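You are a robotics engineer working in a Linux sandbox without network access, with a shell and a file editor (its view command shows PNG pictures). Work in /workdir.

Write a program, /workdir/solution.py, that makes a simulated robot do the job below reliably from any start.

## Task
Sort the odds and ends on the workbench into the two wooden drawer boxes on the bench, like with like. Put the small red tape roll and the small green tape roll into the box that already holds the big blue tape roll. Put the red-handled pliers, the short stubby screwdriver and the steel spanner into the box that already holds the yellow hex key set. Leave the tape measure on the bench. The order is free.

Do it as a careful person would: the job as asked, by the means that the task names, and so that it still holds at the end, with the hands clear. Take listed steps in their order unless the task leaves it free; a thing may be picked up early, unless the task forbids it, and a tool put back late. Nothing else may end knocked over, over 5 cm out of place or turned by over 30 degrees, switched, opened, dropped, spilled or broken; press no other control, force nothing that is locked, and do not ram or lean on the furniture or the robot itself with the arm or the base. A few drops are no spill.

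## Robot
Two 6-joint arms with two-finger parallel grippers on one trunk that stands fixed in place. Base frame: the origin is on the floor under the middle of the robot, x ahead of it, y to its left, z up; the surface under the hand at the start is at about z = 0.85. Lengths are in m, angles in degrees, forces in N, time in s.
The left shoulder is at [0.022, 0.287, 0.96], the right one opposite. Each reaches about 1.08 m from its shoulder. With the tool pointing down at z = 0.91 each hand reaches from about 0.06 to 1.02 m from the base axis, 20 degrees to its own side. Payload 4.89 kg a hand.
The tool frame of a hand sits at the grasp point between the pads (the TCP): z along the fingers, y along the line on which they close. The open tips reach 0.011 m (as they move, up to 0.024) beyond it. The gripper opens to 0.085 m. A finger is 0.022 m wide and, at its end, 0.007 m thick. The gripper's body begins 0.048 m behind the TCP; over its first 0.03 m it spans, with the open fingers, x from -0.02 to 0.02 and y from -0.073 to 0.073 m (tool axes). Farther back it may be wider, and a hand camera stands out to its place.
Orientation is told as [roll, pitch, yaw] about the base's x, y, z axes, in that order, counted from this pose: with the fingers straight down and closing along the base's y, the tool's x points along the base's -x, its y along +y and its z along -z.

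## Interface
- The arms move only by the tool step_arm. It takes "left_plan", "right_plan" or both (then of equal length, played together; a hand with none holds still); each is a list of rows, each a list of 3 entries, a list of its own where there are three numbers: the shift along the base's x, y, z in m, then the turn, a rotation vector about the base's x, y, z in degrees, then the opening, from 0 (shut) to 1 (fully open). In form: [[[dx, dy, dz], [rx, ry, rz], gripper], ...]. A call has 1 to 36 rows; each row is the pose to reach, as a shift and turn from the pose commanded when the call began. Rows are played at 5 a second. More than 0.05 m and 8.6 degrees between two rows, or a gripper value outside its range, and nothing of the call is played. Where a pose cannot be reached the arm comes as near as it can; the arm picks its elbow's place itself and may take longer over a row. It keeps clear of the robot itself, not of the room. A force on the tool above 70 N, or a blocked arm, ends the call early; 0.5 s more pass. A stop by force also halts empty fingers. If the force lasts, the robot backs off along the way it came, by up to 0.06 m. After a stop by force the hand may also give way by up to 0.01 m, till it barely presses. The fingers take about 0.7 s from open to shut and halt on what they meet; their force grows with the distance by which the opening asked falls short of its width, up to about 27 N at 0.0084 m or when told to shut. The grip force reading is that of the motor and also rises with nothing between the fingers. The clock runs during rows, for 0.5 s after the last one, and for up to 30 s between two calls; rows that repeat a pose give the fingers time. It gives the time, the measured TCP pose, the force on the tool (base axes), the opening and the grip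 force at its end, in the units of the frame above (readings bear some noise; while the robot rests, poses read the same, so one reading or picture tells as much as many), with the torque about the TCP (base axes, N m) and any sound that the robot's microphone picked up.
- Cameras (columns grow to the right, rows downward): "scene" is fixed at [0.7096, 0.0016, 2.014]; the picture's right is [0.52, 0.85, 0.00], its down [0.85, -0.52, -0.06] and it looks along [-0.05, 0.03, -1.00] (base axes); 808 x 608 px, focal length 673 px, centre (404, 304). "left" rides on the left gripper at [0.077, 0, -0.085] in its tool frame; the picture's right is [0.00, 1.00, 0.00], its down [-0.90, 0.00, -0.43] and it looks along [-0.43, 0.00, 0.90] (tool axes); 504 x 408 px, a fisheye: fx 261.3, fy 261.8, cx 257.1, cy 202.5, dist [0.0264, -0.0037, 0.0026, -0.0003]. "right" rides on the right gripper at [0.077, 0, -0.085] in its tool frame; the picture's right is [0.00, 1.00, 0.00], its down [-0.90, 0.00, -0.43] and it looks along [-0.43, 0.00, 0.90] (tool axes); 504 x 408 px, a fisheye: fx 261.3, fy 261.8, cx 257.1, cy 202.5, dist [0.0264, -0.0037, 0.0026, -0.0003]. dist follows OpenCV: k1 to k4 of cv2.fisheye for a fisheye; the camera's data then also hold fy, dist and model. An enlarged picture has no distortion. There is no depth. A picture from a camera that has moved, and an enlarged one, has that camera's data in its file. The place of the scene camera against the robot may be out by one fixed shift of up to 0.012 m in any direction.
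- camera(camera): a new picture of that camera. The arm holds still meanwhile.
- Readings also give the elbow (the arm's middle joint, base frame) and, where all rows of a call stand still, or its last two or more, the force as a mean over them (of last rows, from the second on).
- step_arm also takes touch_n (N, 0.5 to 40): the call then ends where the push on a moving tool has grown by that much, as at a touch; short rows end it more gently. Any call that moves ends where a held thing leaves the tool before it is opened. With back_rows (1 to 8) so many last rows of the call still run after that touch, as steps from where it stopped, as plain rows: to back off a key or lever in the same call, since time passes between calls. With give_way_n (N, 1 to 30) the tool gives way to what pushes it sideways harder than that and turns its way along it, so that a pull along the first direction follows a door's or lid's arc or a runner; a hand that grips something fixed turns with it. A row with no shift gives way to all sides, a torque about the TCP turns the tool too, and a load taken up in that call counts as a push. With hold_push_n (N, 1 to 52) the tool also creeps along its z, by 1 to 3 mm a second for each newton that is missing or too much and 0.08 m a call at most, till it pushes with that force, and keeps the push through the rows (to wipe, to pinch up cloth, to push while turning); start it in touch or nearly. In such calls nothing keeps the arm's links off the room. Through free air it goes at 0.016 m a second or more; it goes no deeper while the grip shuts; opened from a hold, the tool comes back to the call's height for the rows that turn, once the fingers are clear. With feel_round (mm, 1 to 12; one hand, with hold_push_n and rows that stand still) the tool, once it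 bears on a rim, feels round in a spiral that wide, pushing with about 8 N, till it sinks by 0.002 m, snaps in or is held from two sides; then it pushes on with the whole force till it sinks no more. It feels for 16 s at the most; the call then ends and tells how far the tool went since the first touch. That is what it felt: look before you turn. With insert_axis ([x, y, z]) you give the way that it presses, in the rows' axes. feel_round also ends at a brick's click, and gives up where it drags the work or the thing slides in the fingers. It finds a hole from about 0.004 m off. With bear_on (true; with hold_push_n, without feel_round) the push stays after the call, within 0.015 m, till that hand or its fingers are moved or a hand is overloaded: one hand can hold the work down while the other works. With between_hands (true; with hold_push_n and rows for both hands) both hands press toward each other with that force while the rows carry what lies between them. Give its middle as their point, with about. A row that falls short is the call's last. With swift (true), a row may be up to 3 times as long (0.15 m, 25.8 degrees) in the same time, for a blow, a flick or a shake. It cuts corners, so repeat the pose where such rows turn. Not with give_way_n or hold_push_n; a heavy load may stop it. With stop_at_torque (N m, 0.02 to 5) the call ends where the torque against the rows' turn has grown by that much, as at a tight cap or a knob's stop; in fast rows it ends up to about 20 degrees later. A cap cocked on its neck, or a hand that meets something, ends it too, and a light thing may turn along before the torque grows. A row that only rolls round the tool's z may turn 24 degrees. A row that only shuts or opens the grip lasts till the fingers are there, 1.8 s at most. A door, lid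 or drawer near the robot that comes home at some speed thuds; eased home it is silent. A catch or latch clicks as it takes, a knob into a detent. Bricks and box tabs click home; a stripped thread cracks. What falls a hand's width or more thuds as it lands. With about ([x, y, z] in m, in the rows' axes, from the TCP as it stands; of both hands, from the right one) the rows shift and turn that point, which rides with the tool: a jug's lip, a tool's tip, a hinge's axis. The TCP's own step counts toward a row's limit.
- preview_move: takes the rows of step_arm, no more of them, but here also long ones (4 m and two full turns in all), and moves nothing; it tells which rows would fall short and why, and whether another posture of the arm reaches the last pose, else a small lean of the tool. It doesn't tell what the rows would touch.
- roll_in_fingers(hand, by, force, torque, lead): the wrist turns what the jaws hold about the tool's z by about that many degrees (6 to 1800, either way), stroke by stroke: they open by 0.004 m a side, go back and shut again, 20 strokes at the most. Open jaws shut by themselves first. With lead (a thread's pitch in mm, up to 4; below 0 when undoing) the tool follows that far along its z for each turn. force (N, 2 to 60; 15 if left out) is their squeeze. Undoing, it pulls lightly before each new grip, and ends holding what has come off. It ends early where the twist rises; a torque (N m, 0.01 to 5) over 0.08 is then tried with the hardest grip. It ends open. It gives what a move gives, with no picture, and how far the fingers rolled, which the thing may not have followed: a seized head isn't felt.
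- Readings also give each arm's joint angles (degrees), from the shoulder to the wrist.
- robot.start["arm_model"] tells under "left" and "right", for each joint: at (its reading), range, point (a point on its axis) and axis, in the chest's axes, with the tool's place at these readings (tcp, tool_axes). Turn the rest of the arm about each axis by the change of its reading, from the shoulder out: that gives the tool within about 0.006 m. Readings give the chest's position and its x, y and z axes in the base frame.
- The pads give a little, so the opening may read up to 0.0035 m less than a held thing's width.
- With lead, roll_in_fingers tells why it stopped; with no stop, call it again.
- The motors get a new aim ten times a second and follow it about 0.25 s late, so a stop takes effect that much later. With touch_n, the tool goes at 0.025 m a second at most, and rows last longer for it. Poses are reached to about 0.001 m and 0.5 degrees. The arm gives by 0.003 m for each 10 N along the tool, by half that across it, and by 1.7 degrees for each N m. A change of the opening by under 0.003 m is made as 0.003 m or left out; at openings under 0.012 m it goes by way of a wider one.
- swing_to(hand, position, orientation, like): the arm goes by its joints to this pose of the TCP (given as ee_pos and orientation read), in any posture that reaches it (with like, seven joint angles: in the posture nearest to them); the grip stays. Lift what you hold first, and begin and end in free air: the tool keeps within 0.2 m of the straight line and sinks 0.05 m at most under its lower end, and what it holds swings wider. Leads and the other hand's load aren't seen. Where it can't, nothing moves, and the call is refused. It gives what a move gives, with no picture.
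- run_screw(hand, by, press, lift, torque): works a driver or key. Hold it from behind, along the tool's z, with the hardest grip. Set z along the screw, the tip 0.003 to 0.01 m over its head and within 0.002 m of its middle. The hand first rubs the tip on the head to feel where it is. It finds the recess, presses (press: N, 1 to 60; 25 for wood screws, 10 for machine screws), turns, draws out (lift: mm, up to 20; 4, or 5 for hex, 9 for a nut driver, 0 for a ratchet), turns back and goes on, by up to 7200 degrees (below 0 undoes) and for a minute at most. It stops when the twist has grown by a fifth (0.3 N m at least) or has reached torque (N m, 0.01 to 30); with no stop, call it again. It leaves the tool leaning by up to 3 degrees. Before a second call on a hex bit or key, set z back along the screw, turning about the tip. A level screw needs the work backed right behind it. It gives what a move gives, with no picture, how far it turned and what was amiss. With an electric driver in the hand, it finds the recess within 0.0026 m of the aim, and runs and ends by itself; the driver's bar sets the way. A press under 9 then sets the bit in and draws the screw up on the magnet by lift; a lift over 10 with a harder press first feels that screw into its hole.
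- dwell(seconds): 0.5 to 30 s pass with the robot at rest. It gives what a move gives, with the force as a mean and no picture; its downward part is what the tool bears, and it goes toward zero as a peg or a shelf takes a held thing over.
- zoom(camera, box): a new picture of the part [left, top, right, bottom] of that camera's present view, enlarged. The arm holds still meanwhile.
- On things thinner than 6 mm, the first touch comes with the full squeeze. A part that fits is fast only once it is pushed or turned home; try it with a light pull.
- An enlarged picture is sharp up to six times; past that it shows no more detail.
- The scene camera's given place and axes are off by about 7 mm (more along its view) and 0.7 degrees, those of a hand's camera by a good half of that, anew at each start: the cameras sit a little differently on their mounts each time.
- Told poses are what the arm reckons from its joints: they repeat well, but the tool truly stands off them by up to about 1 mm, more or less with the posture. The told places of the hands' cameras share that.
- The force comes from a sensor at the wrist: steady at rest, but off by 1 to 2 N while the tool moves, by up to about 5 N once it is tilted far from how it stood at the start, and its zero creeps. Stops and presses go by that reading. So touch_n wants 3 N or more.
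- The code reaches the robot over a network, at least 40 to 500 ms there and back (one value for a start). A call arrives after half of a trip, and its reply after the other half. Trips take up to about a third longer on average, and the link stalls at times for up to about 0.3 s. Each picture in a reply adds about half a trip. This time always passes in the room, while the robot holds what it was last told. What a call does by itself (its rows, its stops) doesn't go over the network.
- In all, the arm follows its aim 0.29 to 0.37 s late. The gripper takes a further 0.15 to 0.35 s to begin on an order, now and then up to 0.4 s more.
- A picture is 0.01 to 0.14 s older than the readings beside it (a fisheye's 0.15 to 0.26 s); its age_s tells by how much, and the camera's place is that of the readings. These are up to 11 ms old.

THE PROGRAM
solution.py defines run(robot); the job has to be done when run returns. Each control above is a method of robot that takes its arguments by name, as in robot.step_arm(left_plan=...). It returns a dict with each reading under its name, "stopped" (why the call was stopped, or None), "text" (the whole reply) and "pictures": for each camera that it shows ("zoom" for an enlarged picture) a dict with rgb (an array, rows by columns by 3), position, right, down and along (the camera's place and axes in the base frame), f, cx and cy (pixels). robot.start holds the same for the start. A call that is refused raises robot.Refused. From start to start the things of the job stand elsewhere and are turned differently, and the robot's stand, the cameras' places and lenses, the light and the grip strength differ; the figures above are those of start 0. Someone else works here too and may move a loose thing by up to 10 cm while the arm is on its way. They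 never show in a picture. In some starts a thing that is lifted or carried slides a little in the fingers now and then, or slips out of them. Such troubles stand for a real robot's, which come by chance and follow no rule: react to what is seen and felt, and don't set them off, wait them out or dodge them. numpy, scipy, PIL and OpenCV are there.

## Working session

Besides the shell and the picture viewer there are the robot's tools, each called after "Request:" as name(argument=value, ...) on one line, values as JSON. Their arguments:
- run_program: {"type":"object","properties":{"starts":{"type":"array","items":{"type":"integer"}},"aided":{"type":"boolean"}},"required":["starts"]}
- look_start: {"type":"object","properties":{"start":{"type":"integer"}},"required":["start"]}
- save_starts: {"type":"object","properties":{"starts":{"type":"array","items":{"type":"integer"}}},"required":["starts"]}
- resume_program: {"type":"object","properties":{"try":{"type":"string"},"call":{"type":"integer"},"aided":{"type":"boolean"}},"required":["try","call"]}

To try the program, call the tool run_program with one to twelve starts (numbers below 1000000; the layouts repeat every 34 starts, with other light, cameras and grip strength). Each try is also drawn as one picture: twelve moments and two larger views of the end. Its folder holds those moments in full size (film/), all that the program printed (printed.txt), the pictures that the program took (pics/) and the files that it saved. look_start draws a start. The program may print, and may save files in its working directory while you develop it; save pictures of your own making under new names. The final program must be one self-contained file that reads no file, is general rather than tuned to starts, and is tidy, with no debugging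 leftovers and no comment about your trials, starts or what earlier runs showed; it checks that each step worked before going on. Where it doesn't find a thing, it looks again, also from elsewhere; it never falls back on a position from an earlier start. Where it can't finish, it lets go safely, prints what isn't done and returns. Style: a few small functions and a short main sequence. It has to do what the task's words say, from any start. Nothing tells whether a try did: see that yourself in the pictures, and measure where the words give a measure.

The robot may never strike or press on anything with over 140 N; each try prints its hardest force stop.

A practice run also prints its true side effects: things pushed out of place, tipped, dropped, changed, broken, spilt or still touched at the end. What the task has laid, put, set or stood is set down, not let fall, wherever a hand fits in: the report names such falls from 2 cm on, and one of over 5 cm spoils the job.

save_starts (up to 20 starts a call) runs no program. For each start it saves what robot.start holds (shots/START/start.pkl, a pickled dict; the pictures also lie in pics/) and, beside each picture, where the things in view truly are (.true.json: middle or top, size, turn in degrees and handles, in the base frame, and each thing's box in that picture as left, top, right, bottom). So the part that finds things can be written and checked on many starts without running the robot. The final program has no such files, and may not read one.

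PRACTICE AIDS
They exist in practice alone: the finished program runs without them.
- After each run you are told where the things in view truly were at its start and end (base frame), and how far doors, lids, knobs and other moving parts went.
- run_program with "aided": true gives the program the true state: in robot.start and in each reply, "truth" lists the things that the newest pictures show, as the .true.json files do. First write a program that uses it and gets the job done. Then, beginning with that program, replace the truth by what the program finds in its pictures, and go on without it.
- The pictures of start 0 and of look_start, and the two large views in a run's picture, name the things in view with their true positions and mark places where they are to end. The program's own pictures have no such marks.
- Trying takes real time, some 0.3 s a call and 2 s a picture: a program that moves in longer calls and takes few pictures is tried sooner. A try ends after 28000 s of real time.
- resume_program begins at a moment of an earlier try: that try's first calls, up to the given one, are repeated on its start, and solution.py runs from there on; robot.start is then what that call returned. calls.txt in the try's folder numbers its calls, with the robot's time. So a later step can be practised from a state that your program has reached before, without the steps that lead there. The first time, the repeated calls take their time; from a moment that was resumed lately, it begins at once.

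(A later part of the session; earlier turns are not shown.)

```bash
cd /workdir/dev && cat build.sh && cat p/1head.py p/2shapes.py p/3see.py
```

```text
#!/bin/sh
cd /workdir/dev && cat p/[1-5]*.py > final.py && cat final.py spy.py > ../solution.py && python -c "import final"
"""Sorts the tape rolls and the hand tools on the workbench into the two drawer boxes.

The hand cameras survey the bench, and drawn outlines of the things are matched against all their views at once.
Each grasp and each placing is searched in a block model of the scene and ends on touch; a new survey checks it.

Lengths are in m (in looks and blocks in mm) and angles in degrees. A pose is x, y, z, roll, pitch, yaw.
The world maps the name of each thing that was found to its place and to the form in which it lies there.
"""
import itertools
from collections import namedtuple

import cv2
import numpy as np
from scipy.optimize import least_squares
from scipy.spatial.transform import Rotation

BENCH, FLOOR, RIM = 0.85, 0.856, 0.93  # heights of the bench, and of the boxes' floors and rims
CARRY = 0.995  # the height of a travelling hand
BENCH_MIDDLE, BENCH_HALF = (0.73, -0.11), (0.35, 0.61)  # the part of the bench that the survey shows
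OPEN = 0.085  # the widest opening
PUSH = 0.045  # how far a thing that the fingers can't get round is pushed at a time
BLOCKED = 100  # the cost from which on a motion is ruled out
SURE = 0.55  # the score of a match from which on no other form of the thing is tried
MAX_TRIES = 8
SHOULDER = {"left": (0.06, 0.42, 0.96), "right": (0.06, -0.42, 0.96)}
PARK = {"left": (0.40, 0.36, 1.25, 0, 0, 0), "right": (0.40, -0.52, 1.2, 0, 0, 0)}
SURVEY = {
    "right": [(.46, -.58, 1.1, 0, -12, 0), (.58, -.43, 1.1, 0, 6, 0), (.46, -.28, 1.1, 0, -12, 0),
              (.58, -.13, 1.1, 0, 6, 0), (.68, -.07, 1.1, 0, -16, 0), (.60, -.22, 1.1, 0, -28, 0),
              (.68, -.24, 1.1, 0, 0, -65), (.68, -.37, 1.1, 0, -16, 0), (.68, -.44, 1.1, 0, 0, 65),
              (.60, -.50, 1.1, 0, -28, 0)],
    "left": [(.52, .27, 1.17, 0, 0, 0), (.66, .27, 1.2, 0, -10, 0), (.66, .14, 1.2, 0, -10, 0),
             (.66, 0, 1.2, 0, -10, 0), (.62, -.12, 1.1, 0, -30, 0), (.64, -.03, 1.1, 0, 0, -65),
             (.46, 0, 1.1, 0, -12, 0), (.58, .13, 1.1, 0, 6, 0)]}
# The first look and the second: the shift of the survey's poses, and how much of a look's least score is asked for.
SURVEY_ROUNDS = [((0, 0, 0, 0, 0, 0), 1), ((-.05, -.06, 0, 0, 6, 20), 0.6)]
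CONTENT = {"tape box": "blue tape", "tool box": "hex keys"}

# Where a thing belongs, and where in that box the hand had best stand to set it down.
Job = namedtuple("Job", "box slots")
JOBS = {"red tape": Job("tape box", [(-.052, -.047)]), "green tape": Job("tape box", [(-.052, .033)]),
        "screwdriver": Job("tool box", [(-.105, -.064), (.035, -.064)]), "spanner": Job("tool box", [(-.035, .066)]),
        "pliers": Job("tool box", [(-.035, .002)])}
Thing = namedtuple("Thing", "xy z yaw form")


class Setback(Exception):
    """A step did not work as planned."""


def turn(pose):
    return Rotation.from_euler("xyz", np.asarray(pose, float)[..., 3:], degrees=True)


def spin(xy, yaw):
    c, s = np.cos(np.radians(yaw)), np.sin(np.radians(yaw))
    xy = np.asarray(xy)
    return np.stack([c * xy[..., 0] - s * xy[..., 1], s * xy[..., 0] + c * xy[..., 1]], -1)


def wrap(angle, period=360):
    return (angle + period / 2) % period - period / 2


def is_in(box, xy, z):
    return z < RIM - 0.01 and (abs(spin(xy - box.xy, -box.yaw)) < (0.15, 0.09)).all()


def outer_box(world):
    """The x and y of the box that stands farthest to the left."""
    return max((world[box].xy for box in CONTENT), key=lambda xy: xy[1])


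# ---- What the things are like

# One way for a thing to lie: how it looks, what room it takes, how it may be taken and how high it rests.
Form = namedtuple("Form", "look blocks grip base", defaults=[None, BENCH])
# A thing as seen from above: the least score that counts as a find, the height of its outline, how far it may be
# turned, the parts of the outline (each of them has to show), its colour and lines that run within that colour.
Look = namedtuple("Look", "least height turns parts colour fill", defaults=[None, []])
# An upright block: its middle, half its length and width, the radius that rounds it off, its top and its bottom.
Block = namedtuple("Block", "x y length width rounding top bottom", defaults=[-500])
# along: where on its axis the thing may be taken; width, opening: of the thing there and of the fingers; raised: how
# far above its base the fingertips close; roll, pitches: how the hand may lean as it takes the thing; lean: by how
# much the hand's roll and pitch may change till it sets the thing down
Grip = namedtuple("Grip", "along width opening raised roll pitches lean")


def circle(x, y, radius):
    return spin([radius, 0], np.arange(0, 361, 15)) + (x, y)


def mirrored(*lines):
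    return [np.array(line) * (1, side) for line in lines for side in (1, -1)]


def drawer_box(length, width):
    rims = (length / 2, width / 2), (length / 2 - 8.5, width / 2 - 14.5)
    sides = mirrored(*[[(-x, y), (x, y)] for x, y in rims])
    ends = [[(x * end, -y), (x * end, y)] for x, y in rims for end in (1, -1)]
    walls = [wall for side in (1, -1) for wall in (Block(side * (length - 9) / 2, 0, 4.5, width / 2, 0, 80),
                                                   Block(0, side * (width - 15) / 2, length / 2, 7.5, 0, 80))]
    return Form(Look(0.27, 80, 15, [sides, ends]), walls)


def flat_roll(colour, height=19, outer=31, inner=19.5):
    look = Look(0.45, height, 0, [[circle(0, 0, outer), circle(0, 0, inner)]], colour,
                [circle(0, 0, (outer + inner) / 2)])
    return Form(look, [Block(0, 0, 0, 0, outer, height)], ROLL_GRIP)


def fallen_rolls(colour):
    """A small roll on its edge, on top of another thing or on the boxes' rims."""
    look = Look(0.3, 56, 90, [[[(side, -18), (side, 18)] for side in (9.5, -9.5)]], colour,
                [[(side, -26), (side, 26)] for side in (5, -5)])
    on_edge = Form(look, [Block(0, 0, 0.5, 22, 9, 62)],
                   Grip((-.008, .008), .062, OPEN, .014, 25, (0, 15, 25, 34), (25, 14)))
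    heaped = flat_roll(colour)._replace(base=BENCH + 0.025, grip=ROLL_GRIP._replace(raised=-0.022))
    return [on_edge, heaped, flat_roll(colour)._replace(base=RIM)]


def pliers(spread):
    """The wider the pliers gape, the nearer to their joint lies the origin, by which they are taken."""
    outside = [(-85, 23), (-80, 27), (-45, 27.5), (-20, 25.5), (0, 23), (10, 22.5), (16, 18), (34, 11)]
    inside = [(-85, 23), (-85, 17), (-80, 14), (-45, 14.5), (-20, 12.5), (0, 9), (10, 6.5), (16, 9), (33, 3)]
    jaw, handle = [(45, -12), (70, -12), (87, -5.5)], [(-80, 20.5), (-50, 21), (-20, 19.5), (0, 16.5), (8, 15)]
    *edges, fill = [spin(np.subtract(line, (42, 0)), -spread / 2) + (42 - 0.45 * spread, 0)
                    for line in (outside, inside, jaw, handle)]
    look = Look(0.35, 10, 180, [[edge * (1, side) for edge in edges] for side in (1, -1)], (175, 65, 65),
                mirrored(fill))
    along, opening = (0, 0) if spread else (-.045, .005), min(0.066 + spread / 1000, OPEN)
    return Form(look, [Block(-33, 20, 46, 0, 7, 16), Block(-33, -20, 46, 0, 7, 16), Block(50, 0, 31, 6, 6, 13)],
                Grip(along, .052, opening, .001, 5, (0, 12, 22, 32), (12, 5)))


RED, GREEN, DARK = (180, 60, 60), (62, 126, 70), (54, 54, 54)
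ROLL_GRIP = Grip((0, 0), .062, .076, .002, 8, (0, 15, 25, 34), (12, 14))
FIXTURES = {
    "blue tape": flat_roll((54, 88, 162), 31, 56, 41), "tape box": drawer_box(324, 218),
    "hex keys": Form(Look(0.45, 34, 90, [mirrored([(-52, 13), (52, 13), (52, 18), (-52, 18), (-52, 13)])],
                          (205, 180, 85), mirrored([(-50, 15.5), (50, 15.5)])), [Block(0, 0, 53, 19, 0, 34)]),
    "tool box": drawer_box(324, 204),
    "cabinet": Form(Look(0.2, 39, 6, [[[(0, -200), (0, 200)]]], (205, 160, 105), [[(8, -200), (8, 200)]]),
                    [Block(0, 0, 167, 360, 0, 59), Block(0, 0, 167, 360, 0, 660, 340), Block(20, 0, 147, 360, 0, 660)]
                    + [Block(0, y, 167, 10, 0, 660) for y in (350, 110, -98, -350)])}
CABINET_FRONT = Look(0.25, 0, 0, [[[(y + side, 65), (y + side, 150)] for y in (350, 110, -98) for side in (10, -10)]
                                  + [[(-300, 39), (340, 39), (340, 0), (360, 0), (360, 65)]]])
TAPE_MEASURE = Form(Look(0.45, 60, 180, [mirrored([(-20, 16), (20, 16)]), [circle(22.5, 0, 8.5)]], (68, 68, 68),
                         mirrored([(-22, 9), (10, 9), (10, 3), (-22, 3)])), [Block(2, 0, 31, 16, 5, 67)])
SPANNER = Form(
    Look(0.27, 5.5, 180, [mirrored([(-66, 5.5), (0, 6.2), (40, 7.5), (60, 10)]),
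                        [circle(-76.5, 0, 10.3), circle(-76.5, 0, 6.8), circle(74.5, 0, 6.5)[6:19],
                         circle(73.5, 0, 14.5)[2:10], circle(73.5, 0, 14.5)[15:23]]]),
    [Block(-10, 0, 56, 3, 4, 6), Block(-77, 0, 0, 0, 10, 9), Block(73, 0, 0, 0, 15, 8)],
    Grip((-.055, .045), .013, .027, -.003, 3, (0, 8, 16, 24), (22, 5)))
SCREWDRIVER = Form(
    Look(0.27, 12, 180, [mirrored([(-47, 0), (-46, 10), (-41, 16.5), (-25, 17.5), (-8, 15), (1, 14), (4, 10), (4, 3)]),
                         mirrored([(6, 2.7), (38, 2.7)])],
         DARK, mirrored([(-43, 4), (-40, 11), (-22, 11), (-2, 7)], [(-40, 3), (-2, 2)])),
    [Block(-23, 0, 11, 0, 17, 33), Block(25, 0, 19, 0, 3, 33)],
    Grip((-.034, -.016), .035, .049, .005, 25, (0, 12, 25, 34), (32, 12)))
UPRIGHT_SCREWDRIVER = Form(Look(0.4, 50, 0, [[circle(0, 0, 14)]], DARK, [circle(0, 0, 10)]),
                           [Block(0, 0, 0, 0, 18, 52)], Grip((0, 0), .032, .06, .032, 8, (0, 12), (12, 12)))
# The loose things as they usually lie (the plainest to see come first), and as they may lie after a fall.
LOOSE = {"tape measure": [TAPE_MEASURE], "red tape": [flat_roll(RED)], "green tape": [flat_roll(GREEN)],
         "pliers": [pliers(spread) for spread in range(0, 46, 9)], "spanner": [SPANNER], "screwdriver": [SCREWDRIVER]}
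FALLEN = {"red tape": fallen_rolls(RED), "green tape": fallen_rolls(GREEN), "screwdriver": [UPRIGHT_SCREWDRIVER]}


def blocks(world, skip=None):
    """Rows of x, y, yaw, half length, half width, rounding, top, bottom and whether it must never be touched."""
    return np.reshape([(*spin(part[:2], yaw) + xy, yaw, *part[2:5], *part[5:] + z, name not in JOBS)
                       for name, (xy, z, yaw, form) in world.items() if name != skip
                       for part in np.array(form.blocks) / 1000], (-1, 9))


# ---- Seeing


class View:
    """An undistorted picture of a hand's camera; the camera's mounting error is kept by the arm."""

    def __init__(self, arm, picture):
        self.arm, self.position = arm, np.array(picture["position"])
        self.axes = np.array([picture["right"], picture["down"], picture["along"]]).T
        f, cx, cy = picture["f"], picture["cx"] - 0.5, picture["cy"] - 0.5
        self.lens = np.array([[f, 0, cx], [0, f, cy], [0, 0, 1]])
        down, right = (np.indices(picture["rgb"].shape[:2]) - [[[cy]], [[cx]]]) / f
        beside_fingers = (down < 0.14) | (abs(right) < 0.27) & (down < 0.7)
        self.image = np.dstack([cv2.GaussianBlur(picture["rgb"], (0, 0), 0.7), 255 * beside_fingers.astype("u1")])

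    def projection(self):
        axes = self.axes @ Rotation.from_rotvec(self.arm.mount[3:]).as_matrix()
        return self.lens @ axes.T @ np.c_[np.eye(3), -self.position - self.axes @ self.arm.mount[:3]]

    def flatten(self, plane, origin, size, step, screens=()):
        """The picture laid onto a grid on a plane, and where neither fingers nor screens hide that plane."""
        image, camera = self.image.copy(), self.projection()
        for corners in screens:
            at = np.c_[corners, np.ones(8)] @ camera.T
            cv2.fillConvexPoly(image, cv2.convexHull((at[:, :2] / at[:, 2:].clip(0.02)).astype("i4")), 0)
        grid = camera @ plane @ [[step, 0, origin[0]], [0, step, origin[1]], [0, 0, 1]]
        flat = cv2.warpPerspective(image, grid, tuple(size), flags=cv2.INTER_LINEAR | cv2.WARP_INVERSE_MAP)
        ahead = grid[2, 0] * np.arange(size[0]) + grid[2, 1] * np.arange(size[1])[:, None] + grid[2, 2] > 0
        return flat[..., :3], cv2.erode(((flat[..., 3] == 255) & ahead).astype("u1"), None)


def level(z):
    """The level plane at that height, as a matrix from its x, y, 1 to x, y, z, 1."""
    return np.array([[1, 0, 0], [0, 1, 0], [0, 0, z], [0, 0, 1]])


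def shared_marks(views):
    """For each two views that overlap, the pixels at which they show the same marks on the bench."""
    origin, size, plane = np.subtract(BENCH_MIDDLE, BENCH_HALF), (2000 * np.array(BENCH_HALF)).astype(int), level(BENCH)
    flats = [(view, cv2.cvtColor(rgb, cv2.COLOR_RGB2GRAY), seen)
             for view in views for rgb, seen in [view.flatten(plane, origin, size, 0.001)]]
    for (a, first, in_first), (b, second, in_second) in itertools.combinations(flats, 2):
        shared = cv2.erode(in_first & in_second, np.ones((21, 21)))
        marks = cv2.goodFeaturesToTrack(first, 40, 0.05, 15, mask=shared) if shared.sum() > 5000 else None
        if marks is not None:
            moved, found, _ = cv2.calcOpticalFlowPyrLK(first, second, marks, None, winSize=(17, 17), maxLevel=2)
            if found.any():
                yield [(view, cv2.perspectiveTransform(at[found[:, 0] > 0] * 0.001 + origin, view.projection() @ plane))
                       for view, at in ((a, marks), (b, moved))]


def calibrate(arms, views):
    """Finds the cameras' mounting errors: those with which all views agree on the bench's pattern."""
    pairs = list(shared_marks(views))

    def misfit(mounts):
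        for arm, mount in zip(arms.values(), mounts.reshape(2, 6)):
            arm.mount = mount
        back = {view: np.linalg.inv((view.projection() @ level(BENCH))) for view in views}
        apart = [cv2.perspectiveTransform(p, back[a]) - cv2.perspectiveTransform(q, back[b]) for (a, p), (b, q) in pairs]
        return np.concatenate([100 * mounts] + [1000 * gap.ravel() for gap in apart])
    mounts = np.zeros(12)
    for scale in (3, 0.5):
        mounts = least_squares(misfit, mounts, loss="cauchy", f_scale=scale, x_scale=0.005).x
    misfit(mounts)


def slopes(views, plane, grid, screens):
    """For each view: the part of the grid that it covers, where it sees, its log colours and their gradients."""
    for view in views:
        rgb, seen = view.flatten(plane, *grid, screens)
        left, top, width, height = cv2.boundingRect(seen)
        if width:
            part = np.s_[top:top + height, left:left + width]
            logs, seen = np.log(rgb[part] + np.float32(15)), seen[part][..., None]
            yield part, seen, logs, cv2.Sobel(logs, -1, 1, 0) * seen, cv2.Sobel(logs, -1, 0, 1) * seen


def relief(views, grid, screens):
    """A map of where the views disagree about the bench: 0 for mere paint, 1 for a thing that lies on it."""
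    total = np.zeros((*grid[1][::-1], 4), "f4")
    for part, seen, _, dx, dy in slopes(views, level(BENCH), grid, screens):
        dx, dy = dx.mean(2), dy.mean(2)
        total[part] += np.dstack([dx, dy, dx ** 2 + dy ** 2, seen])
    dx, dy, power, count = total.transpose(2, 0, 1)
    scatter, power = (power - (dx ** 2 + dy ** 2) / count.clip(1)) / (count - 1).clip(1), power / count.clip(1)
    share = cv2.GaussianBlur(scatter, (0, 0), 2) / (cv2.GaussianBlur(power, (0, 0), 2) + 0.05)
    return ((share - 0.05) / 0.25).clip(0, 1)[..., None]


def evidence(views, colour, plane, grid, screens):
    """Maps of the plane, averaged over the views: edges (by their doubled angle) and likeness to the colour."""
    total = np.zeros((*grid[1][::-1], 4), "f4")
    hue_and_light = np.array([[3, -3, 0], [0, 3, -3], [0.5, 0.5, 0.5]])
    for part, seen, logs, dx, dy in slopes(views, plane, grid, screens):
        xx, yy, xy = (cv2.transform(product, np.ones((1, 3))) for product in (dx * dx, dy * dy, dx * dy))
        off = cv2.transform(logs - np.log(np.add(colour or 0, 15), dtype="f4"), hue_and_light)
        tint = np.exp(-cv2.transform(off * off, np.ones((1, 3)))) * seen[..., 0]
        total[part] += np.dstack([(xx - yy) / (xx + yy + 0.5), 2 * xy / (xx + yy + 0.5), tint, seen])
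    return total[..., :3] / total[..., 3:].clip(1)


def trace(lines):
    """Points (as complex numbers, in m) a millimetre apart along the lines, and the lines' directions there."""
    ends = [(complex(*a), complex(*b)) for line in lines for a, b in zip(line, line[1:])]
    steps = [(a + (b - a) * share, (b - a) / abs(b - a)) for a, b in ends for share in np.arange(0, 1, 1 / abs(b - a))]
    points, directions = np.array(steps, complex).reshape(-1, 2).T
    return points / 1000, directions


def mean_along(maps, cells, weights, half):
    """For each shift of the cells over the maps, the weighted mean of the maps at these cells."""
    kernel = np.zeros((2 * half[1] + 1, 2 * half[0] + 1, weights.shape[1]), "f4")
    at = cells.imag.round().astype(int) + half[1], cells.real.round().astype(int) + half[0]
    np.add.at(kernel, at, weights / len(cells))
    return cv2.matchTemplate(maps, kernel, cv2.TM_CCORR).clip(0)


def match(views, look, plane, guess, reach, step, screens=(), raised=False):
    """The best score of the look on the plane within reach of the guess, and the x, y and yaw that give it."""
    parts, (fill, _) = [trace(lines) for lines in look.parts], trace(look.fill)
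    points = np.concatenate([fill] + [outline for outline, _ in parts]) / step
    yaws = guess[2] + np.linspace(-reach[2], reach[2], 2 * int(np.ceil(reach[2] * abs(points).max() / 90)) + 1)
    spins = np.exp(1j * np.radians(yaws))
    swept = np.outer(spins, points)
    half = np.array([abs(swept.real).max(), abs(swept.imag).max()], int) + 2
    room = np.ceil(np.divide(reach[:2], step)).astype(int)
    grid = guess[:2] - (room + half) * step, 4 * (room + half) + 1, step / 2
    maps = cv2.pyrDown(evidence(views, look.colour, plane, grid, screens) * (relief(views, grid, screens) if raised else 1))
    found = []
    for yaw, spun in zip(yaws, spins):
        scores = [mean_along(maps[..., :2], outline * spun / step, (-(heading * spun) ** 2)[:, None].view(float), half)
                  for outline, heading in parts]
        if look.colour:
            scores.append(mean_along(maps[..., 2], fill * spun / step, np.ones((len(fill), 1)), half))
        _, score, _, cell = cv2.minMaxLoc(np.prod(scores, 0))
        found.append((score ** (1 / len(scores)), (*(guess[:2] + (cell - room) * step), wrap(yaw))))
    return max(found)


def screens_of(world, base):
    """The corners, grown a little, of the blocks that stand on the bench and rise well above that height."""
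    signs = np.array(list(itertools.product((-1, 1), repeat=3)))
    return [np.c_[spin(signs[:, :2] * (np.array([length, width]) + 0.8 * rounding + 0.003), yaw) + (x, y),
                  np.where(signs[:, 2] > 0, min(top, 1.1), BENCH)]
            for x, y, yaw, length, width, rounding, top, bottom, _ in blocks(world)
            if bottom < BENCH and top - base > (base - BENCH) / 2]


def find(views, world, name, forms, area, strictness=1):
    """Enters the thing into the world if the views show it, apart from the things that are in there already."""
    finds, (middle, half) = [], area
    for form in forms:
        look, screens = form.look, screens_of(world, form.base)
        score, rough = match(views, look, level(form.base + look.height / 1000), (*middle, 0), (*half, look.turns),
                             0.003, screens, raised=name in LOOSE and form.base < RIM)
        finds.append((score / look.least, rough, form, screens))
        if score > SURE:
            break
    merit, rough, form, screens = max(finds, key=lambda found: found[0])
    if merit >= strictness:
        look, z = form.look, form.base
        if name in LOOSE and any(is_in(world[box], rough[:2], z) for box in CONTENT):
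            z += FLOOR - BENCH
        reach = 0.008, 0.008, min(look.turns, 6)
        _, (*xy, yaw) = match(views, look, level(z + look.height / 1000), rough, reach, 0.001, screens)
        world[name] = Thing(np.array(xy), z, yaw, form)


def find_cabinet(views, world):
    """Finds the front edge of the cabinet's lowest shelf, then the uprights along it."""
    form = FIXTURES["cabinet"]
    shelf = level(BENCH + form.look.height / 1000)
    edge_score, (x, y, yaw) = match(views, form.look, shelf, (0.9, -0.45, 0), (0.15, 0, form.look.turns), 0.001)
    front = np.array([[*spin([0, 1], yaw), 0, 0], [0, 0, 1, 0], [x, y, BENCH, 1]]).T
    front_score, (along, _, _) = match(views, CABINET_FRONT, front, (0, 0, 0), (0.3, 0.002, 0), 0.002)
    if edge_score >= form.look.least and front_score >= CABINET_FRONT.least:
        world["cabinet"] = Thing(spin([0.167, along], yaw) + (x, y), BENCH, yaw, form)


def find_fixtures(views):
    """The cabinet, and each box by what it already holds; nothing unless all of them are found."""
    world = {}
    for box, content in CONTENT.items():
        find(views, world, content, [FIXTURES[content]], (BENCH_MIDDLE, BENCH_HALF))
        if content in world:
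            find(views, world, box, [FIXTURES[box]], (world[content].xy, (0.12, 0.06)))
    find_cabinet(views, world)
    return world if set(world) == set(FIXTURES) else {}


def find_loose(views, world, strictness):
    """Looks for the loose things anew, all over the bench from its front edge on."""
    for name in LOOSE:
        world.pop(name, None)
    for name, forms in [*LOOSE.items(), *FALLEN.items()]:
        if name not in world:
            find(views, world, name, forms, (outer_box(world) - (0.04, 0.45), (0.265, 0.55)), strictness)
```

```bash
cd /workdir/dev && cat p/4plan.py p/5act.py; cat spy.py truth.py drop.py
```

```text
# ---- Planning


def tip_reach(width):
    """How far the fingertips reach beyond the TCP at that opening."""
    return np.sqrt(0.057 ** 2 - (width / 2 - 0.0063) ** 2) - 0.033


def tip_depth(pose, width):
    """How far the lowest corner of the fingertips lies under the TCP at that opening."""
    return abs(turn(pose).as_matrix()[..., 2, :]) @ (0.011, width / 2 + 0.007, tip_reach(width))


def hand_balls(width):
    """The hand at that opening as balls (x, y, z, radius), placed as for a hand that points down."""
    y, z = width / 2, -tip_reach(width)
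    joint, knuckle = np.array([.008, y + .018, z + .052, .012]), np.array([.008, .056, .063 + .3 * width, .012])
    finger = np.array([(.007, y + .004, z + .004, .004), (.005, y + .006, z + .016, .007), (.005, y + .006, z + .032, .007),
                       joint, (joint + knuckle) / 2, knuckle])
    body = [(0, -.022, .075, .025), (0, .022, .075, .025), (.042, 0, .1, .022), (-.08, 0, .1, .023),
            (0, 0, .125, .042), (0, 0, .17, .044), (0, 0, .23, .05), (0, 0, .28, .05)]
    return np.vstack([finger * (i, j, 1, 1) for i in (1, -1) for j in (1, -1)] + [body])


def thing_balls(thing):
    """The lower part of the thing as balls (x, y, z, radius), where it lies."""
    balls = []
    for x, y, length, width, rounding, height, _ in np.array(thing.form.blocks) / 1000:
        radius = min(rounding, height / 2)
        if length == 0:
            rim = spin([rounding - radius, 0], np.arange(0, 360, 45))
        else:
            rim = np.array([(a, b) for a in np.linspace(-length, length, 4) for b in {-width, width}])
        balls += [(*xy, thing.z + min(height / 2, 0.017), radius) for xy in spin(rim + (x, y), thing.yaw) + thing.xy]
    return np.array(balls)


def loaded_balls(thing, grasp):
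    """The balls of a hand that is just open enough to let go of the thing, and those of the thing in that grasp."""
    balls = thing_balls(thing)
    balls[:, :3] = turn(grasp).inv().apply(balls[:, :3] - grasp[:3])
    return np.r_[hand_balls(thing.form.grip.width + 0.009), balls]


def wrist(side, poses):
    """For each pose: three points on the arm's wrist, and how much is left of its reach and its last joint's range."""
    up = turn(poses).apply([0, 0, 1])
    centre = poses[:, :3] + 0.242 * up - SHOULDER[side]
    sign = 1 if side == "left" else -1
    heading = np.arctan2(centre[:, 1], centre[:, 0]) + sign * np.arcsin(0.134 / np.hypot(*centre[:, :2].T).clip(0.2))
    across = np.c_[-np.sin(heading), np.cos(heading), 0 * heading]
    ahead = np.cross(across, up)
    inner = centre - 0.1 * ahead / np.linalg.norm(ahead, axis=1, keepdims=True)
    slack = np.minimum(0.812 - np.linalg.norm(inner + sign * 0.134 * across, axis=1),
                       (165 - abs(poses[:, 5] - np.degrees(heading))) / 1000)
    return np.stack([inner + sign * out * across for out in (0, 0.075, 0.146)], 1) + SHOULDER[side], slack


def obstacles(side, world, skip=None):
    """The blocks of the things, one for the other, parked hand and one that bars the bench beyond the boxes."""
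    x, y, z = PARK["left" if side == "right" else "right"][:3]
    parked = x - 0.04, y, 0, 0.08, 0.06, 0.05, z + 0.4, z - 0.06, True
    beyond = 1, outer_box(world)[1] + 0.628, 0, 0.65, 0.5, 0, 1.18, 0, True
    return np.r_[blocks(world, skip), [parked, beyond]]


def placed(poses, balls):
    """The middles of the hand's balls in each pose."""
    return poses[:, None, :3] + balls[:, :3] @ turn(poses).as_matrix().transpose(0, 2, 1)


def open_ground(world):
    """The middle of the open part of the bench, in front of the boxes and to their right."""
    return outer_box(world) - (0.2, 0.44)


def outside(a, b):
    """The signed distance from a right-angled corner, given those from its two sides."""
    return np.sqrt(a.clip(0) ** 2 + b.clip(0) ** 2) + np.maximum(a, b).clip(None, 0)


def gaps(centres, radii, solids):
    """For each set of balls, the gap between them and each block."""
    x, y, z = np.ascontiguousarray(centres.transpose(2, 1, 0), "f4")
    gap, radii = [], radii.astype("f4")[:, None]
    for cx, cy, yaw, length, width, rounding, top, bottom, _ in solids.astype("f4"):
        c, s = np.cos(np.radians(yaw)), np.sin(np.radians(yaw))
        beside = outside(abs(c * (x - cx) + s * (y - cy)) - length, abs(c * (y - cy) - s * (x - cx)) - width)
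        gap.append((outside(beside - rounding, np.maximum(z - top, bottom - z)) - radii).min(0))
    return np.array(gap).T


def risk(side, paths, balls, solids):
    """A cost for each path that grows as it comes near a block or the end of the arm's range."""
    poses = paths.reshape(-1, 6)
    joints, slack = wrist(side, poses)
    gap = gaps(np.concatenate([placed(poses, balls), joints], 1), np.r_[balls[:, 3], .052, .045, .047], solids)
    gap, slack = gap.reshape(*paths.shape[:2], -1).min(1), slack.reshape(paths.shape[:2]).min(1)
    hard = solids[:, -1] > 0
    least = np.minimum(gap[:, hard].min(1) - 0.004, slack)
    return (((1 - gap / np.where(hard, 0.02, 0.012)).clip(0) ** 2) @ np.where(hard, 6, 1.5)
            + (1 - slack / 0.01).clip(0, 1) ** 2 + (least < 0) * (BLOCKED - 1000 * least))


def search(cost, poses, low, high):
    """The least cost and its pose, by a random search that closes in on the best parameters between the bounds."""
    rng, low, high = np.random.default_rng(0), np.array(low, float), np.array(high, float)
    tries = rng.uniform(low, high, (600 * len(low), len(low)))
    for spread in (.15, .1, .06, .04, .02, .01, 0):
        costs = cost(tries, poses(tries))
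        best = tries[np.argsort(costs)[:30]]
        tries = np.r_[best, best.repeat(12, 0) + rng.normal(0, spread, (360, len(low))) * (high - low)].clip(low, high)
    return costs.min(), poses(best)[0]


def backed(poses, rise):
    """The poses drawn back along the tool till they are that much higher."""
    up = turn(poses).apply([0, 0, 1])
    return poses + np.concatenate([up * (rise / up[..., 2])[..., None], 0 * up], -1)


def hover(poses):
    return backed(poses, CARRY - poses[..., 2])


def approach(poses):
    return poses[:, None] + np.array([0, .2, .5, 1])[:, None] * (hover(poses) - poses)[:, None]


def plan_pick(side, world, name, pitch, tried):
    """The cost and pose of the best grasp at that pitch, if possible unlike those that were tried."""
    xy, z, yaw, form = world[name]
    grip, half_height = form.grip, form.blocks[0].top / 2000
    balls, solids = hand_balls(grip.opening), obstacles(side, world, name)

    def poses(parameters):
        along, roll, heading = parameters.T
        if form.look.turns:
            heading = wrap(yaw + 180 * np.round((heading - yaw) / 180))
        pose = np.c_[xy + np.outer(along, spin([1, 0], yaw)), 0 * roll + z + half_height, roll, 0 * roll + pitch, heading]
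        return backed(pose, tip_depth(pose, grip.width) + grip.raised - half_height)

    def cost(parameters, pose):
        again = sum(np.exp(-((pose - old)[:, :2] ** 2).sum(1) / 0.012 ** 2 - (wrap(pose[:, 5] - old[5], 180) / 25) ** 2)
                    for old in tried)
        return (risk(side, approach(pose), balls, solids) + abs(pose[:, 3]) / grip.roll + abs(pitch) / max(grip.pitches)
                + 3 * again + 0.5 * (pose[:, 5] / 180) ** 2 + ((parameters[:, 0] - np.mean(grip.along)) / 0.03) ** 2)
    return search(cost, poses, (grip.along[0], -grip.roll, -180), (grip.along[1], grip.roll, 180))


def plan_place(side, world, name, grasp, in_box):
    """The cost and pose of the best placing for that grasp: in the thing's box, or else in the open on the bench."""
    job, grip = JOBS[name], world[name].form.grip
    balls, solids = loaded_balls(world[name], grasp), obstacles(side, world, name)
    if in_box:
        (xy, _, yaw, _), half, slots, ground = world[job.box], (0.13, 0.075), job.slots, FLOOR
    else:
        xy, yaw, half, slots, ground = open_ground(world), 0, (0.05, 0.15), [(0, 0)], BENCH

    def poses(parameters):
        place, lean, heading = np.split(parameters, (2, 4), 1)
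        pose = np.c_[xy + spin(place, yaw), 0 * heading, grasp[3:5] + lean, heading]
        pose[:, 2] = ground - (turn(pose).as_matrix()[:, 2] @ balls[:, :3].T - balls[:, 3]).min(1)
        return pose

    def cost(parameters, pose):
        off_slot = (((parameters[:, None, :2] - slots) / (0.05, 0.015)) ** 2).sum(2).min(1)
        askew = (in_box and job.box == "tool box") * (wrap(pose[:, 5] - yaw, 180) / 15) ** 2
        return (risk(side, approach(pose), balls, solids) + ((parameters[:, 2:4] / grip.lean) ** 2).sum(1)
                + off_slot + askew + 0.3 * (pose[:, 5] / 180) ** 2)
    limit = np.r_[half, grip.lean, 170]
    return search(cost, poses, -limit, limit)


def plan_transfer(world, name, tried):
    """The best hand and grasp, if any, and whether they get the thing into its box or only to a better place."""
    least, best = BLOCKED, None
    for pitch, sign, side in itertools.product(world[name].form.grip.pitches, (1, -1), SHOULDER):
        price, grasp = plan_pick(side, world, name, sign * pitch, tried)
        for in_box, detour in ((True, 0), (False, 8)):
            if price + detour < least:
                total = price + detour + plan_place(side, world, name, grasp, in_box)[0]
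                if total < least:
                    least, best = total, (side, grasp, in_box)
    return best


def plan_push(side, world, name, way):
    """The cost and the ends of the best stroke by which the shut fingertips push the thing that way into the open."""
    xy, z, yaw, form = thing = world[name]
    balls, body, solids = hand_balls(0), thing_balls(thing), obstacles(side, world, name)
    ahead = np.pad(spin([1, 0], yaw + way), (0, 4))
    room = gaps(body[:, :3] + np.array([.3, .6, 1])[:, None, None] * PUSH * ahead[:3], body[:, 3], solids).min(1)
    crowded = 100 * (0.05 - room).clip(0).sum() + 40 * np.linalg.norm(xy + PUSH * ahead[:2] - open_ground(world))
    span = 0.08 if form.look.turns else 0  # a flat roll is pushed from inside its hole

    def poses(parameters):
        along, run_up = parameters[:, :2].T
        pose = np.c_[xy + np.outer(along, spin([1, 0], yaw)), 0 * along + z, parameters[:, 2:]]
        contact = backed(pose, tip_depth(pose, 0))
        return np.stack([contact - np.outer(run_up, ahead), contact, contact + PUSH * ahead], 1)

    def cost(parameters, stroke):
        first, contact, last = stroke.swapaxes(0, 1)
        path = np.concatenate([approach(first), np.linspace(first, last, 6, axis=1), approach(last)], 1)
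        before, *after = (gaps(placed(pose, balls), balls[:, 3], blocks({name: thing})).min(1)
                          for pose in (first, contact, contact + 0.015 * ahead))
        return (crowded + risk(side, path, balls, solids) + ((parameters / (0.07, 0.1, 25, 25, 250)) ** 2).sum(1)
                + 3000 * ((0.002 - before).clip(0, 0.008) + (np.minimum(*after) + 0.004).clip(0)))
    return search(cost, poses, (-span, 0, -35, -35, -170), (span, span / 2, 35, 35, 170))


def route(side, world, name, start, goal, balls):
    """The stops of the best way to the goal: straight, or drawn towards the open middle of the bench."""
    hub = np.array([0.58, 0.25 * SHOULDER[side][1]])
    shares = np.array(list(itertools.product((0, .2, .4, .7, 1), repeat=2)))
    stops = np.tile(np.array([start, start, goal, goal], float), (len(shares), 1, 1))
    stops[:, 1:3, :2] += shares[..., None] * (hub - stops[:, 1:3, :2])
    paths = np.concatenate(np.linspace(stops[:, :-1], stops[:, 1:], 15, axis=2).swapaxes(0, 1), 1)
    solids = obstacles(side, world, name)
    cost = (risk(side, paths, balls, solids) + risk(side, paths[:, 18:27], balls + (0, 0, 0, 0.02), solids).clip(None, 3)
            + np.linalg.norm(np.diff(stops[..., :3], axis=1), axis=2).sum(1))
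    return stops[cost.argmin(), 1:]


# ---- Acting


class Arm:
    def __init__(self, robot, side):
        self.robot, self.side, self.opening, self.pose, self.mount = robot, side, OPEN, np.zeros(6), np.zeros(6)
        self.read(robot.start)

    def read(self, reply):
        *lean, yaw = reply[self.side + "_orientation"]
        self.pose = np.r_[reply[self.side + "_ee_pos"], lean, self.pose[5] + wrap(yaw - self.pose[5])]
        self.width = reply[self.side + "_width"]

    def is_at(self, pose):
        askew = (turn(self.pose) * turn(pose).inv()).magnitude()
        return np.linalg.norm(self.pose[:3] - pose[:3]) < 0.02 and askew < 0.1

    def play(self, path, **options):
        """Moves through the poses in one call; tells why it was stopped, if it was."""
        turns = (turn(path) * turn(self.pose).inv()).as_rotvec(degrees=True)
        rows = [[list(pose[:3] - self.pose[:3]), list(by), self.opening / OPEN] for pose, by in zip(path, turns)]
        try:
            reply = self.robot.step_arm(**{self.side + "_plan": rows}, **options)
        except self.robot.Refused as why:
            raise Setback(why) from why
        self.read(reply)
        return reply["stopped"]

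    def path(self, stops, pace):
        path = [self.pose]
        for stop in np.array(stops, float):
            rows = max(np.linalg.norm(stop[:3] - path[-1][:3]) / pace, abs(stop[3:] - path[-1][3:]).sum() / 7.5)
            path += list(np.linspace(path[-1], stop, int(rows) + 2)[1:])
        return np.array(path[1:] + path[-1:])

    def move(self, *stops, pace=0.04):
        path = self.path(stops, pace)
        for part in np.split(path, range(22, len(path), 22)):
            stopped = self.play(np.r_[part, part[-1:]])
            if stopped or not self.is_at(part[-1]):
                raise Setback(stopped or f"the {self.side} hand fell short of its goal")

    def lower(self, goal, slow):
        """Goes down along the tool till it touches, slowly on the last stretch; tells how much of the way is left."""
        for height, pace in ((slow, 0.02), (0, 0.0012)):
            if self.play(self.path([backed(goal, height)], pace), touch_n=4):
                break
        return self.pose[2] - goal[2]

    def rise(self):
        if self.pose[2] < CARRY - 0.005:
            self.move(hover(self.pose), pace=0.015)

    def grip(self, opening):
        self.opening = min(opening, OPEN)
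        self.play(np.array([self.pose] * 3))

    def holds(self):
        """Whether the fingers were told to shut and something keeps them apart."""
        if self.opening == 0:
            self.grip(0)
        return self.opening == 0 and self.width > 0.003

    def look(self):
        return View(self, self.robot.zoom(camera=self.side, box=[132, 50, 382, 300])["pictures"]["zoom"])


def park(arm, world):
    goal = PARK[arm.side]
    if not arm.is_at(goal):
        arm.rise()
        arm.move(*route(arm.side, world, None, arm.pose, goal, hand_balls(OPEN)) if world else [goal])


def survey(arms, world, shift):
    """Views of the whole bench, taken by one hand after the other."""
    views = []
    for side, poses in SURVEY.items():
        for arm in arms.values():
            park(arm, world)
        for pose in poses:
            arms[side].move(np.add(pose, shift))
            views.append(arms[side].look())
    return views


def inspect(arms, world):
    """Brings the world up to date; where a thing is not found, looks again from elsewhere."""
    views = []
    for shift, strictness in SURVEY_ROUNDS:
        views += survey(arms, world, shift)
        if not world:
            calibrate(arms, views)
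            world.update(find_fixtures(views))
        if world:
            find_loose(views, world, strictness)
        if set(LOOSE) <= set(world):
            return


def clear_for(arms, world, side):
    """Parks the other arm, and gives this one."""
    for arm in arms.values():
        if arm.side != side:
            park(arm, world)
    return arms[side]


def reach(arm, world, pose, opening):
    arm.move(*route(arm.side, world, None, arm.pose, hover(pose), hand_balls(OPEN)))
    arm.grip(opening)


def pick(arm, world, grip, grasp):
    """Takes a thing; gives the pose in which the fingers closed on it."""
    reach(arm, world, grasp, grip.opening)
    if arm.lower(grasp, 0.009) > 0.004 - min(grip.raised, 0):
        raise Setback("the fingers did not get down beside it")
    arm.grip(0)
    if abs(arm.width - grip.width) > 0.008:
        raise Setback("the fingers did not close on it")
    return arm.pose


def carry(arm, world, name, grasp, place):
    """Carries the held thing to the place and lowers it till it touches; tells whether that is about at the ground."""
    arm.rise()
    arm.move(*route(arm.side, world, name, arm.pose, hover(place), loaded_balls(world[name], grasp)), pace=0.03)
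    return arm.lower(backed(place, -0.012), 0.024) < 0.03


def let_go(arm):
    """Opens just enough to be free of the thing, and all the way once the hand is drawn back."""
    if arm.opening == 0:
        arm.grip(arm.width + 0.009)
    arm.rise()
    arm.grip(OPEN)


def transfer(arm, world, name, grasp, in_box):
    """Moves the thing to its place; one that can't be set down there goes back to where it lay."""
    try:
        grasp = pick(arm, world, world[name].form.grip, grasp)
        try:
            price, place = plan_place(arm.side, world, name, grasp, in_box)
            if price >= BLOCKED or not carry(arm, world, name, grasp, place):
                raise Setback("it could not be set down")
        except Setback:
            if arm.holds():
                carry(arm, world, name, grasp, grasp)
            raise
    finally:
        let_go(arm)


def push(arms, world, name):
    """Pushes a thing that the fingers can't get round a little way into the open."""
    plans = [(*plan_push(side, world, name, way), side) for side in arms for way in range(0, 360, 90)]
    price, (first, _, last), side = min(plans, key=lambda plan: plan[0])
    if price >= BLOCKED:
        raise Setback("there is no room for a hand to get at it")
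    arm = clear_for(arms, world, side)
    try:
        reach(arm, world, first, 0)
        arm.lower(backed(first, -0.003), 0.012)
        arm.play(arm.path([arm.pose + last - first], 0.005), hold_push_n=3, touch_n=12)
    finally:
        arm.rise()
        arm.grip(OPEN)


def advance(arms, world, name, tried):
    """Gets the thing into its box, or else one step nearer to that."""
    best = plan_transfer(world, name, tried)
    if best is None:
        return push(arms, world, name)
    side, grasp, in_box = best
    tried.append(grasp)
    transfer(clear_for(arms, world, side), world, name, grasp, in_box)


def is_sorted(world, name):
    return name in world and is_in(world[JOBS[name].box], world[name].xy, world[name].z)


def sort_things(arms, world):
    """Transfers one thing after the other and looks anew after each, till all are sorted or out of tries."""
    tries, grasps = dict.fromkeys(JOBS, 0), []
    while True:
        inspect(arms, world)
        waiting = [name for name in JOBS if name in world and not is_sorted(world, name) and tries[name] < MAX_TRIES]
        if not waiting:
            return
        name = min(waiting, key=lambda name: tries[name] // 2)
        tries[name] += 1
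        try:
            advance(arms, world, name, grasps)
        except Setback as why:
            print(f"{name}: {why}")


def run(robot):
    arms, world = {side: Arm(robot, side) for side in SHOULDER}, {}
    try:
        sort_things(arms, world)
        for arm in arms.values():
            park(arm, world)
    except Setback as why:
        print(f"stopped: {why}")
    for name, job in JOBS.items():
        if not is_sorted(world, name):
            print(f"not done: the {name} was not seen in the box with the {CONTENT[job.box]}")


# ---- DEV logging
import pickle, time
np.set_printoptions(precision=4, suppress=True, linewidth=250)
LOG = open('log.txt', 'w'); SHOT = open('views.pkl', 'wb')
def log(*a): print(*a, file=LOG, flush=True)
class Spy:
    def __init__(s, robot): s.robot, s.start, s.n, s.Refused = robot, robot.start, 0, robot.Refused
    def step_arm(s, **k):
        r = s.robot.step_arm(**k); side = 'left' if 'left_plan' in k else 'right'; s.n += 1
        if r[side + '_ee_pos'][2] < 1.05 or r['stopped']:
            log(f"  #{s.n} t={r['time']} {side[0]} n={len(k[side + '_plan'])} {'touch ' if 'touch_n' in k else ''}at", r[side + '_ee_pos'], r[side + '_orientation'], 'w', r[side + '_width'], 'F', r[side + '_ft_force'], (r['stopped'] or '')[:90])
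        return r
    def zoom(s, **k):
        s.n += 1; r = s.robot.zoom(**k); p = dict(r['pictures']['zoom'])
        p.update(hand=k['camera'], tag=SURV[0], truth=r.get('truth'), call=s.n); pickle.dump(p, SHOT); SHOT.flush()
        return r
SURV = [0]; SCORES = []
_run, _inspect, _match, _find, _plan, _drag, _lower = run, inspect, match, find, plan_transfer, plan_push, Arm.lower
def match(*a, **k):
    r = _match(*a, **k); SCORES.append(round(r[0], 2)); return r
def find(views, world, name, *a):
    SCORES.clear(); _find(views, world, name, *a); t = world.get(name); log('   found', name, t and np.r_[t.xy, t.z, t.yaw, t.form.look.height], SCORES)
def inspect(arms, world):
    t = time.process_time(); log('SURVEY', SURV[0], 'call', arms['left'].robot.n); _inspect(arms, world); SURV[0] += 1; log('   cabinet', world.get('cabinet', ())[:3], 'cpu', round(time.process_time() - t, 1))
def plan_push(*a):
    r = _drag(*a); log('   drag', a[0], round(r[0], 1), a[3], r[1][0]); return r
def plan_transfer(world, name, tried):
    t = time.process_time(); log('=====', name); r = _plan(world, name, tried); log('   plan', r, 'cpu', round(time.process_time() - t, 1)); return r
def lower(self, goal, margin):
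    r = _lower(self, goal, margin); log('   lower to', goal, 'early', round(r, 4)); return r
Arm.lower = lower
def run(robot):
    _run(Spy(robot))

_inspect2 = inspect
def inspect(arms, world):
    robot = arms['left'].robot
    for arm in arms.values(): park(arm, world)
    for t in robot.robot.camera(camera='scene').get('truth', []):
        if t['name'] in ('insulating tape', 'pliers', 'spanner', 'stubby screwdriver', 'tape measure'): log('   TRUE', t['name'], t['centre'], t['yaw'], 'tilt', t['tilt'], t['foot_top_z'], t['size'])
    robot.n += 1; _inspect2(arms, world)

# ---- DEV: lets things go in awkward places, to practise recovery
def landed(robot):
    for t in robot.robot.camera(camera='scene').get('truth', []):
        if t['name'] in ('insulating tape', 'pliers', 'spanner', 'stubby screwdriver', 'tape measure'): log('   TRUE', t['name'], t['centre'], t['yaw'], 'tilt', t['tilt'], t['foot_top_z'], t['size'])
    robot.n += 1
_inspect2 = inspect
def run(robot):
    global inspect
    robot = Spy(robot); arms, world = {side: Arm(robot, side) for side in SHOULDER}, {}
    rng = np.random.default_rng(int(abs(robot.start['pictures']['scene']['rgb'].sum())))
    inspect(arms, world); box = world['tool box'].xy
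    for name in [str(rng.choice(['screwdriver', 'spanner', 'pliers'])), 'green tape', 'red tape']:
        try:
            side, grasp, in_box = plan_transfer(world, name, []); arm = clear_for(arms, world, side)
            try:
                grasp = pick(arm, world, world[name].form.grip, grasp); arm.rise()
                if name.endswith('tape'):
                    xy = box + (rng.uniform(-.12, .02), rng.choice([-.085, -.105, .075, .11]) + rng.normal(0, .006)); yaw = np.clip(grasp[5], -90, 90); z = CARRY
                else:
                    xy = box + (rng.uniform(-.1, -.04), -.102 - {'screwdriver': .024, 'spanner': .028, 'pliers': .036}[name]); yaw = 0; z = .96
                goal = np.array([*xy, CARRY, grasp[3], grasp[4], yaw])
                arm.move(*route(side, world, name, arm.pose, goal, loaded_balls(world[name], grasp)), pace=0.03)
                if z < CARRY: arm.lower(backed(goal, z - CARRY), 0.002)
                let_go(arm); log('DROPPED', name, arm.pose); world.pop(name)
            finally: let_go(arm)
        except (Setback, KeyError, TypeError) as why: log('nodrop', name, why)
    def inspect(arms, world):
        for arm in arms.values(): park(arm, world)
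        landed(robot); _inspect2(arms, world)
    sort_things(arms, world)
    for arm in arms.values(): park(arm, world)
    print([n for n in JOBS if not is_sorted(world, n)])
```

```bash
cd /workdir && ls; ls tries 2>/dev/null | tail -20; tail -12 solution.py
```

```text
dev
pics
runs
shots
solution.py
start0
    r = _lower(self, goal, margin); log('   lower to', goal, 'early', round(r, 4)); return r
Arm.lower = lower
def run(robot):
    _run(Spy(robot))

_inspect2 = inspect
def inspect(arms, world):
    robot = arms['left'].robot
    for arm in arms.values(): park(arm, world)
    for t in robot.robot.camera(camera='scene').get('truth', []):
        if t['name'] in ('insulating tape', 'pliers', 'spanner', 'stubby screwdriver', 'tape measure'): log('   TRUE', t['name'], t['centre'], t['yaw'], 'tilt', t['tilt'], t['foot_top_z'], t['size'])
    robot.n += 1; _inspect2(arms, world)
```

```bash
cd /workdir && ls runs | tail -30; ls runs/013_start34; sed -n 490,505p runs/013_start34/calls.txt | cut -c1-200; grep -n "SURVEY" runs/013_start34/log.txt | head -30
```

```text
011_start10
011_start11
011_start14
011_start15
011_start16
011_start17
011_start18
011_start19
011_start35
011_start6
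012_start34
012_start36
012_start37
012_start38
012_start39
012_start41
012_start42
012_start43
012_start46
012_start47
012_start52
012_start53
013_start34
013_start36
013_start37
013_start40
013_start44
013_start45
013_start46
013_start52
calls.txt
film
film.png
log.txt
pics
printed.txt
solution.py
views.pkl
490 1033.4 s step_arm
491 1038.1 s step_arm
492 1040.4 s step_arm
493 1045.7 s step_arm
494 1048.5 s step_arm
495 1052.0 s step_arm
496 1054.9 s step_arm
497 1057.2 s step_arm
498 1061.8 s step_arm
499 1061.8 s camera
500 1063.8 s step_arm
501 1063.9 s zoom
502 1066.1 s step_arm
503 1066.2 s zoom
504 1068.3 s step_arm
505 1068.4 s zoom
1:SURVEY 0 call 0
64:SURVEY 1 call 76
94:SURVEY 2 call 128
123:SURVEY 3 call 179
159:SURVEY 4 call 269
191:SURVEY 5 call 354
216:SURVEY 6 call 401
245:SURVEY 7 call 452
270:SURVEY 8 call 499
295:SURVEY 9 call 546
319:SURVEY 10 call 592
344:SURVEY 11 call 639
369:SURVEY 12 call 686
394:SURVEY 13 call 733
```

Request:
resume_program(try="013_start34", call=498, aided=true)

```text
start 34: the program ran to its end; ended at 1543 s after 222 calls; force stops 0; side effects: none; picture: runs/014_start34/film.png
truly, at the start (base frame, m): insulating tape middle [0.513, -0.092, 0.859], turned -43.0 degrees; drawer box middle [0.781, 0.344, 0.89], turned -90.0 degrees; insulating tape middle [0.7, -0.232, 0.859], turned -82.0 degrees; pliers middle [0.549, -0.237, 0.858], turned 121.0 degrees; drawer box middle [0.783, 0.128, 0.89], turned -89.0 degrees; stubby screwdriver middle [0.809, -0.393, 0.866], turned 9.0 degrees; spanner middle [0.825, -0.256, 0.854], turned -72.0 degrees; tape measure middle [0.69, -0.34, 0.883], turned -90.0 degrees; hex key set middle [0.883, 0.128, 0.87], turned -90.0 degrees
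truly, at the end (base frame, m): insulating tape middle [0.733, 0.307, 0.865], turned -101.0 degrees; drawer box middle [0.781, 0.344, 0.89], turned -90.0 degrees; insulating tape middle [0.723, 0.383, 0.865], turned 40.0 degrees; pliers middle [0.738, 0.138, 0.864], turned 179.0 degrees; drawer box middle [0.783, 0.128, 0.89], turned -89.0 degrees; stubby screwdriver middle [0.708, 0.078, 0.872], turned -5.0 degrees; spanner middle [0.764, 0.184, 0.86], turned 6.0 degrees; drawer front middle [0.423, 0.594, 0.955], turned -90.0 degrees; drawer front middle [0.403, 0.602, 0.955], turned -90.0 degrees; drawer front middle [0.527, 0.592, 0.942], turned -90.0 degrees; drawer front middle [0.584, 0.592, 0.958], turned -90.0 degrees; cabinet door middle [0.713, 0.59, 1.035], turned -90.0 degrees
```

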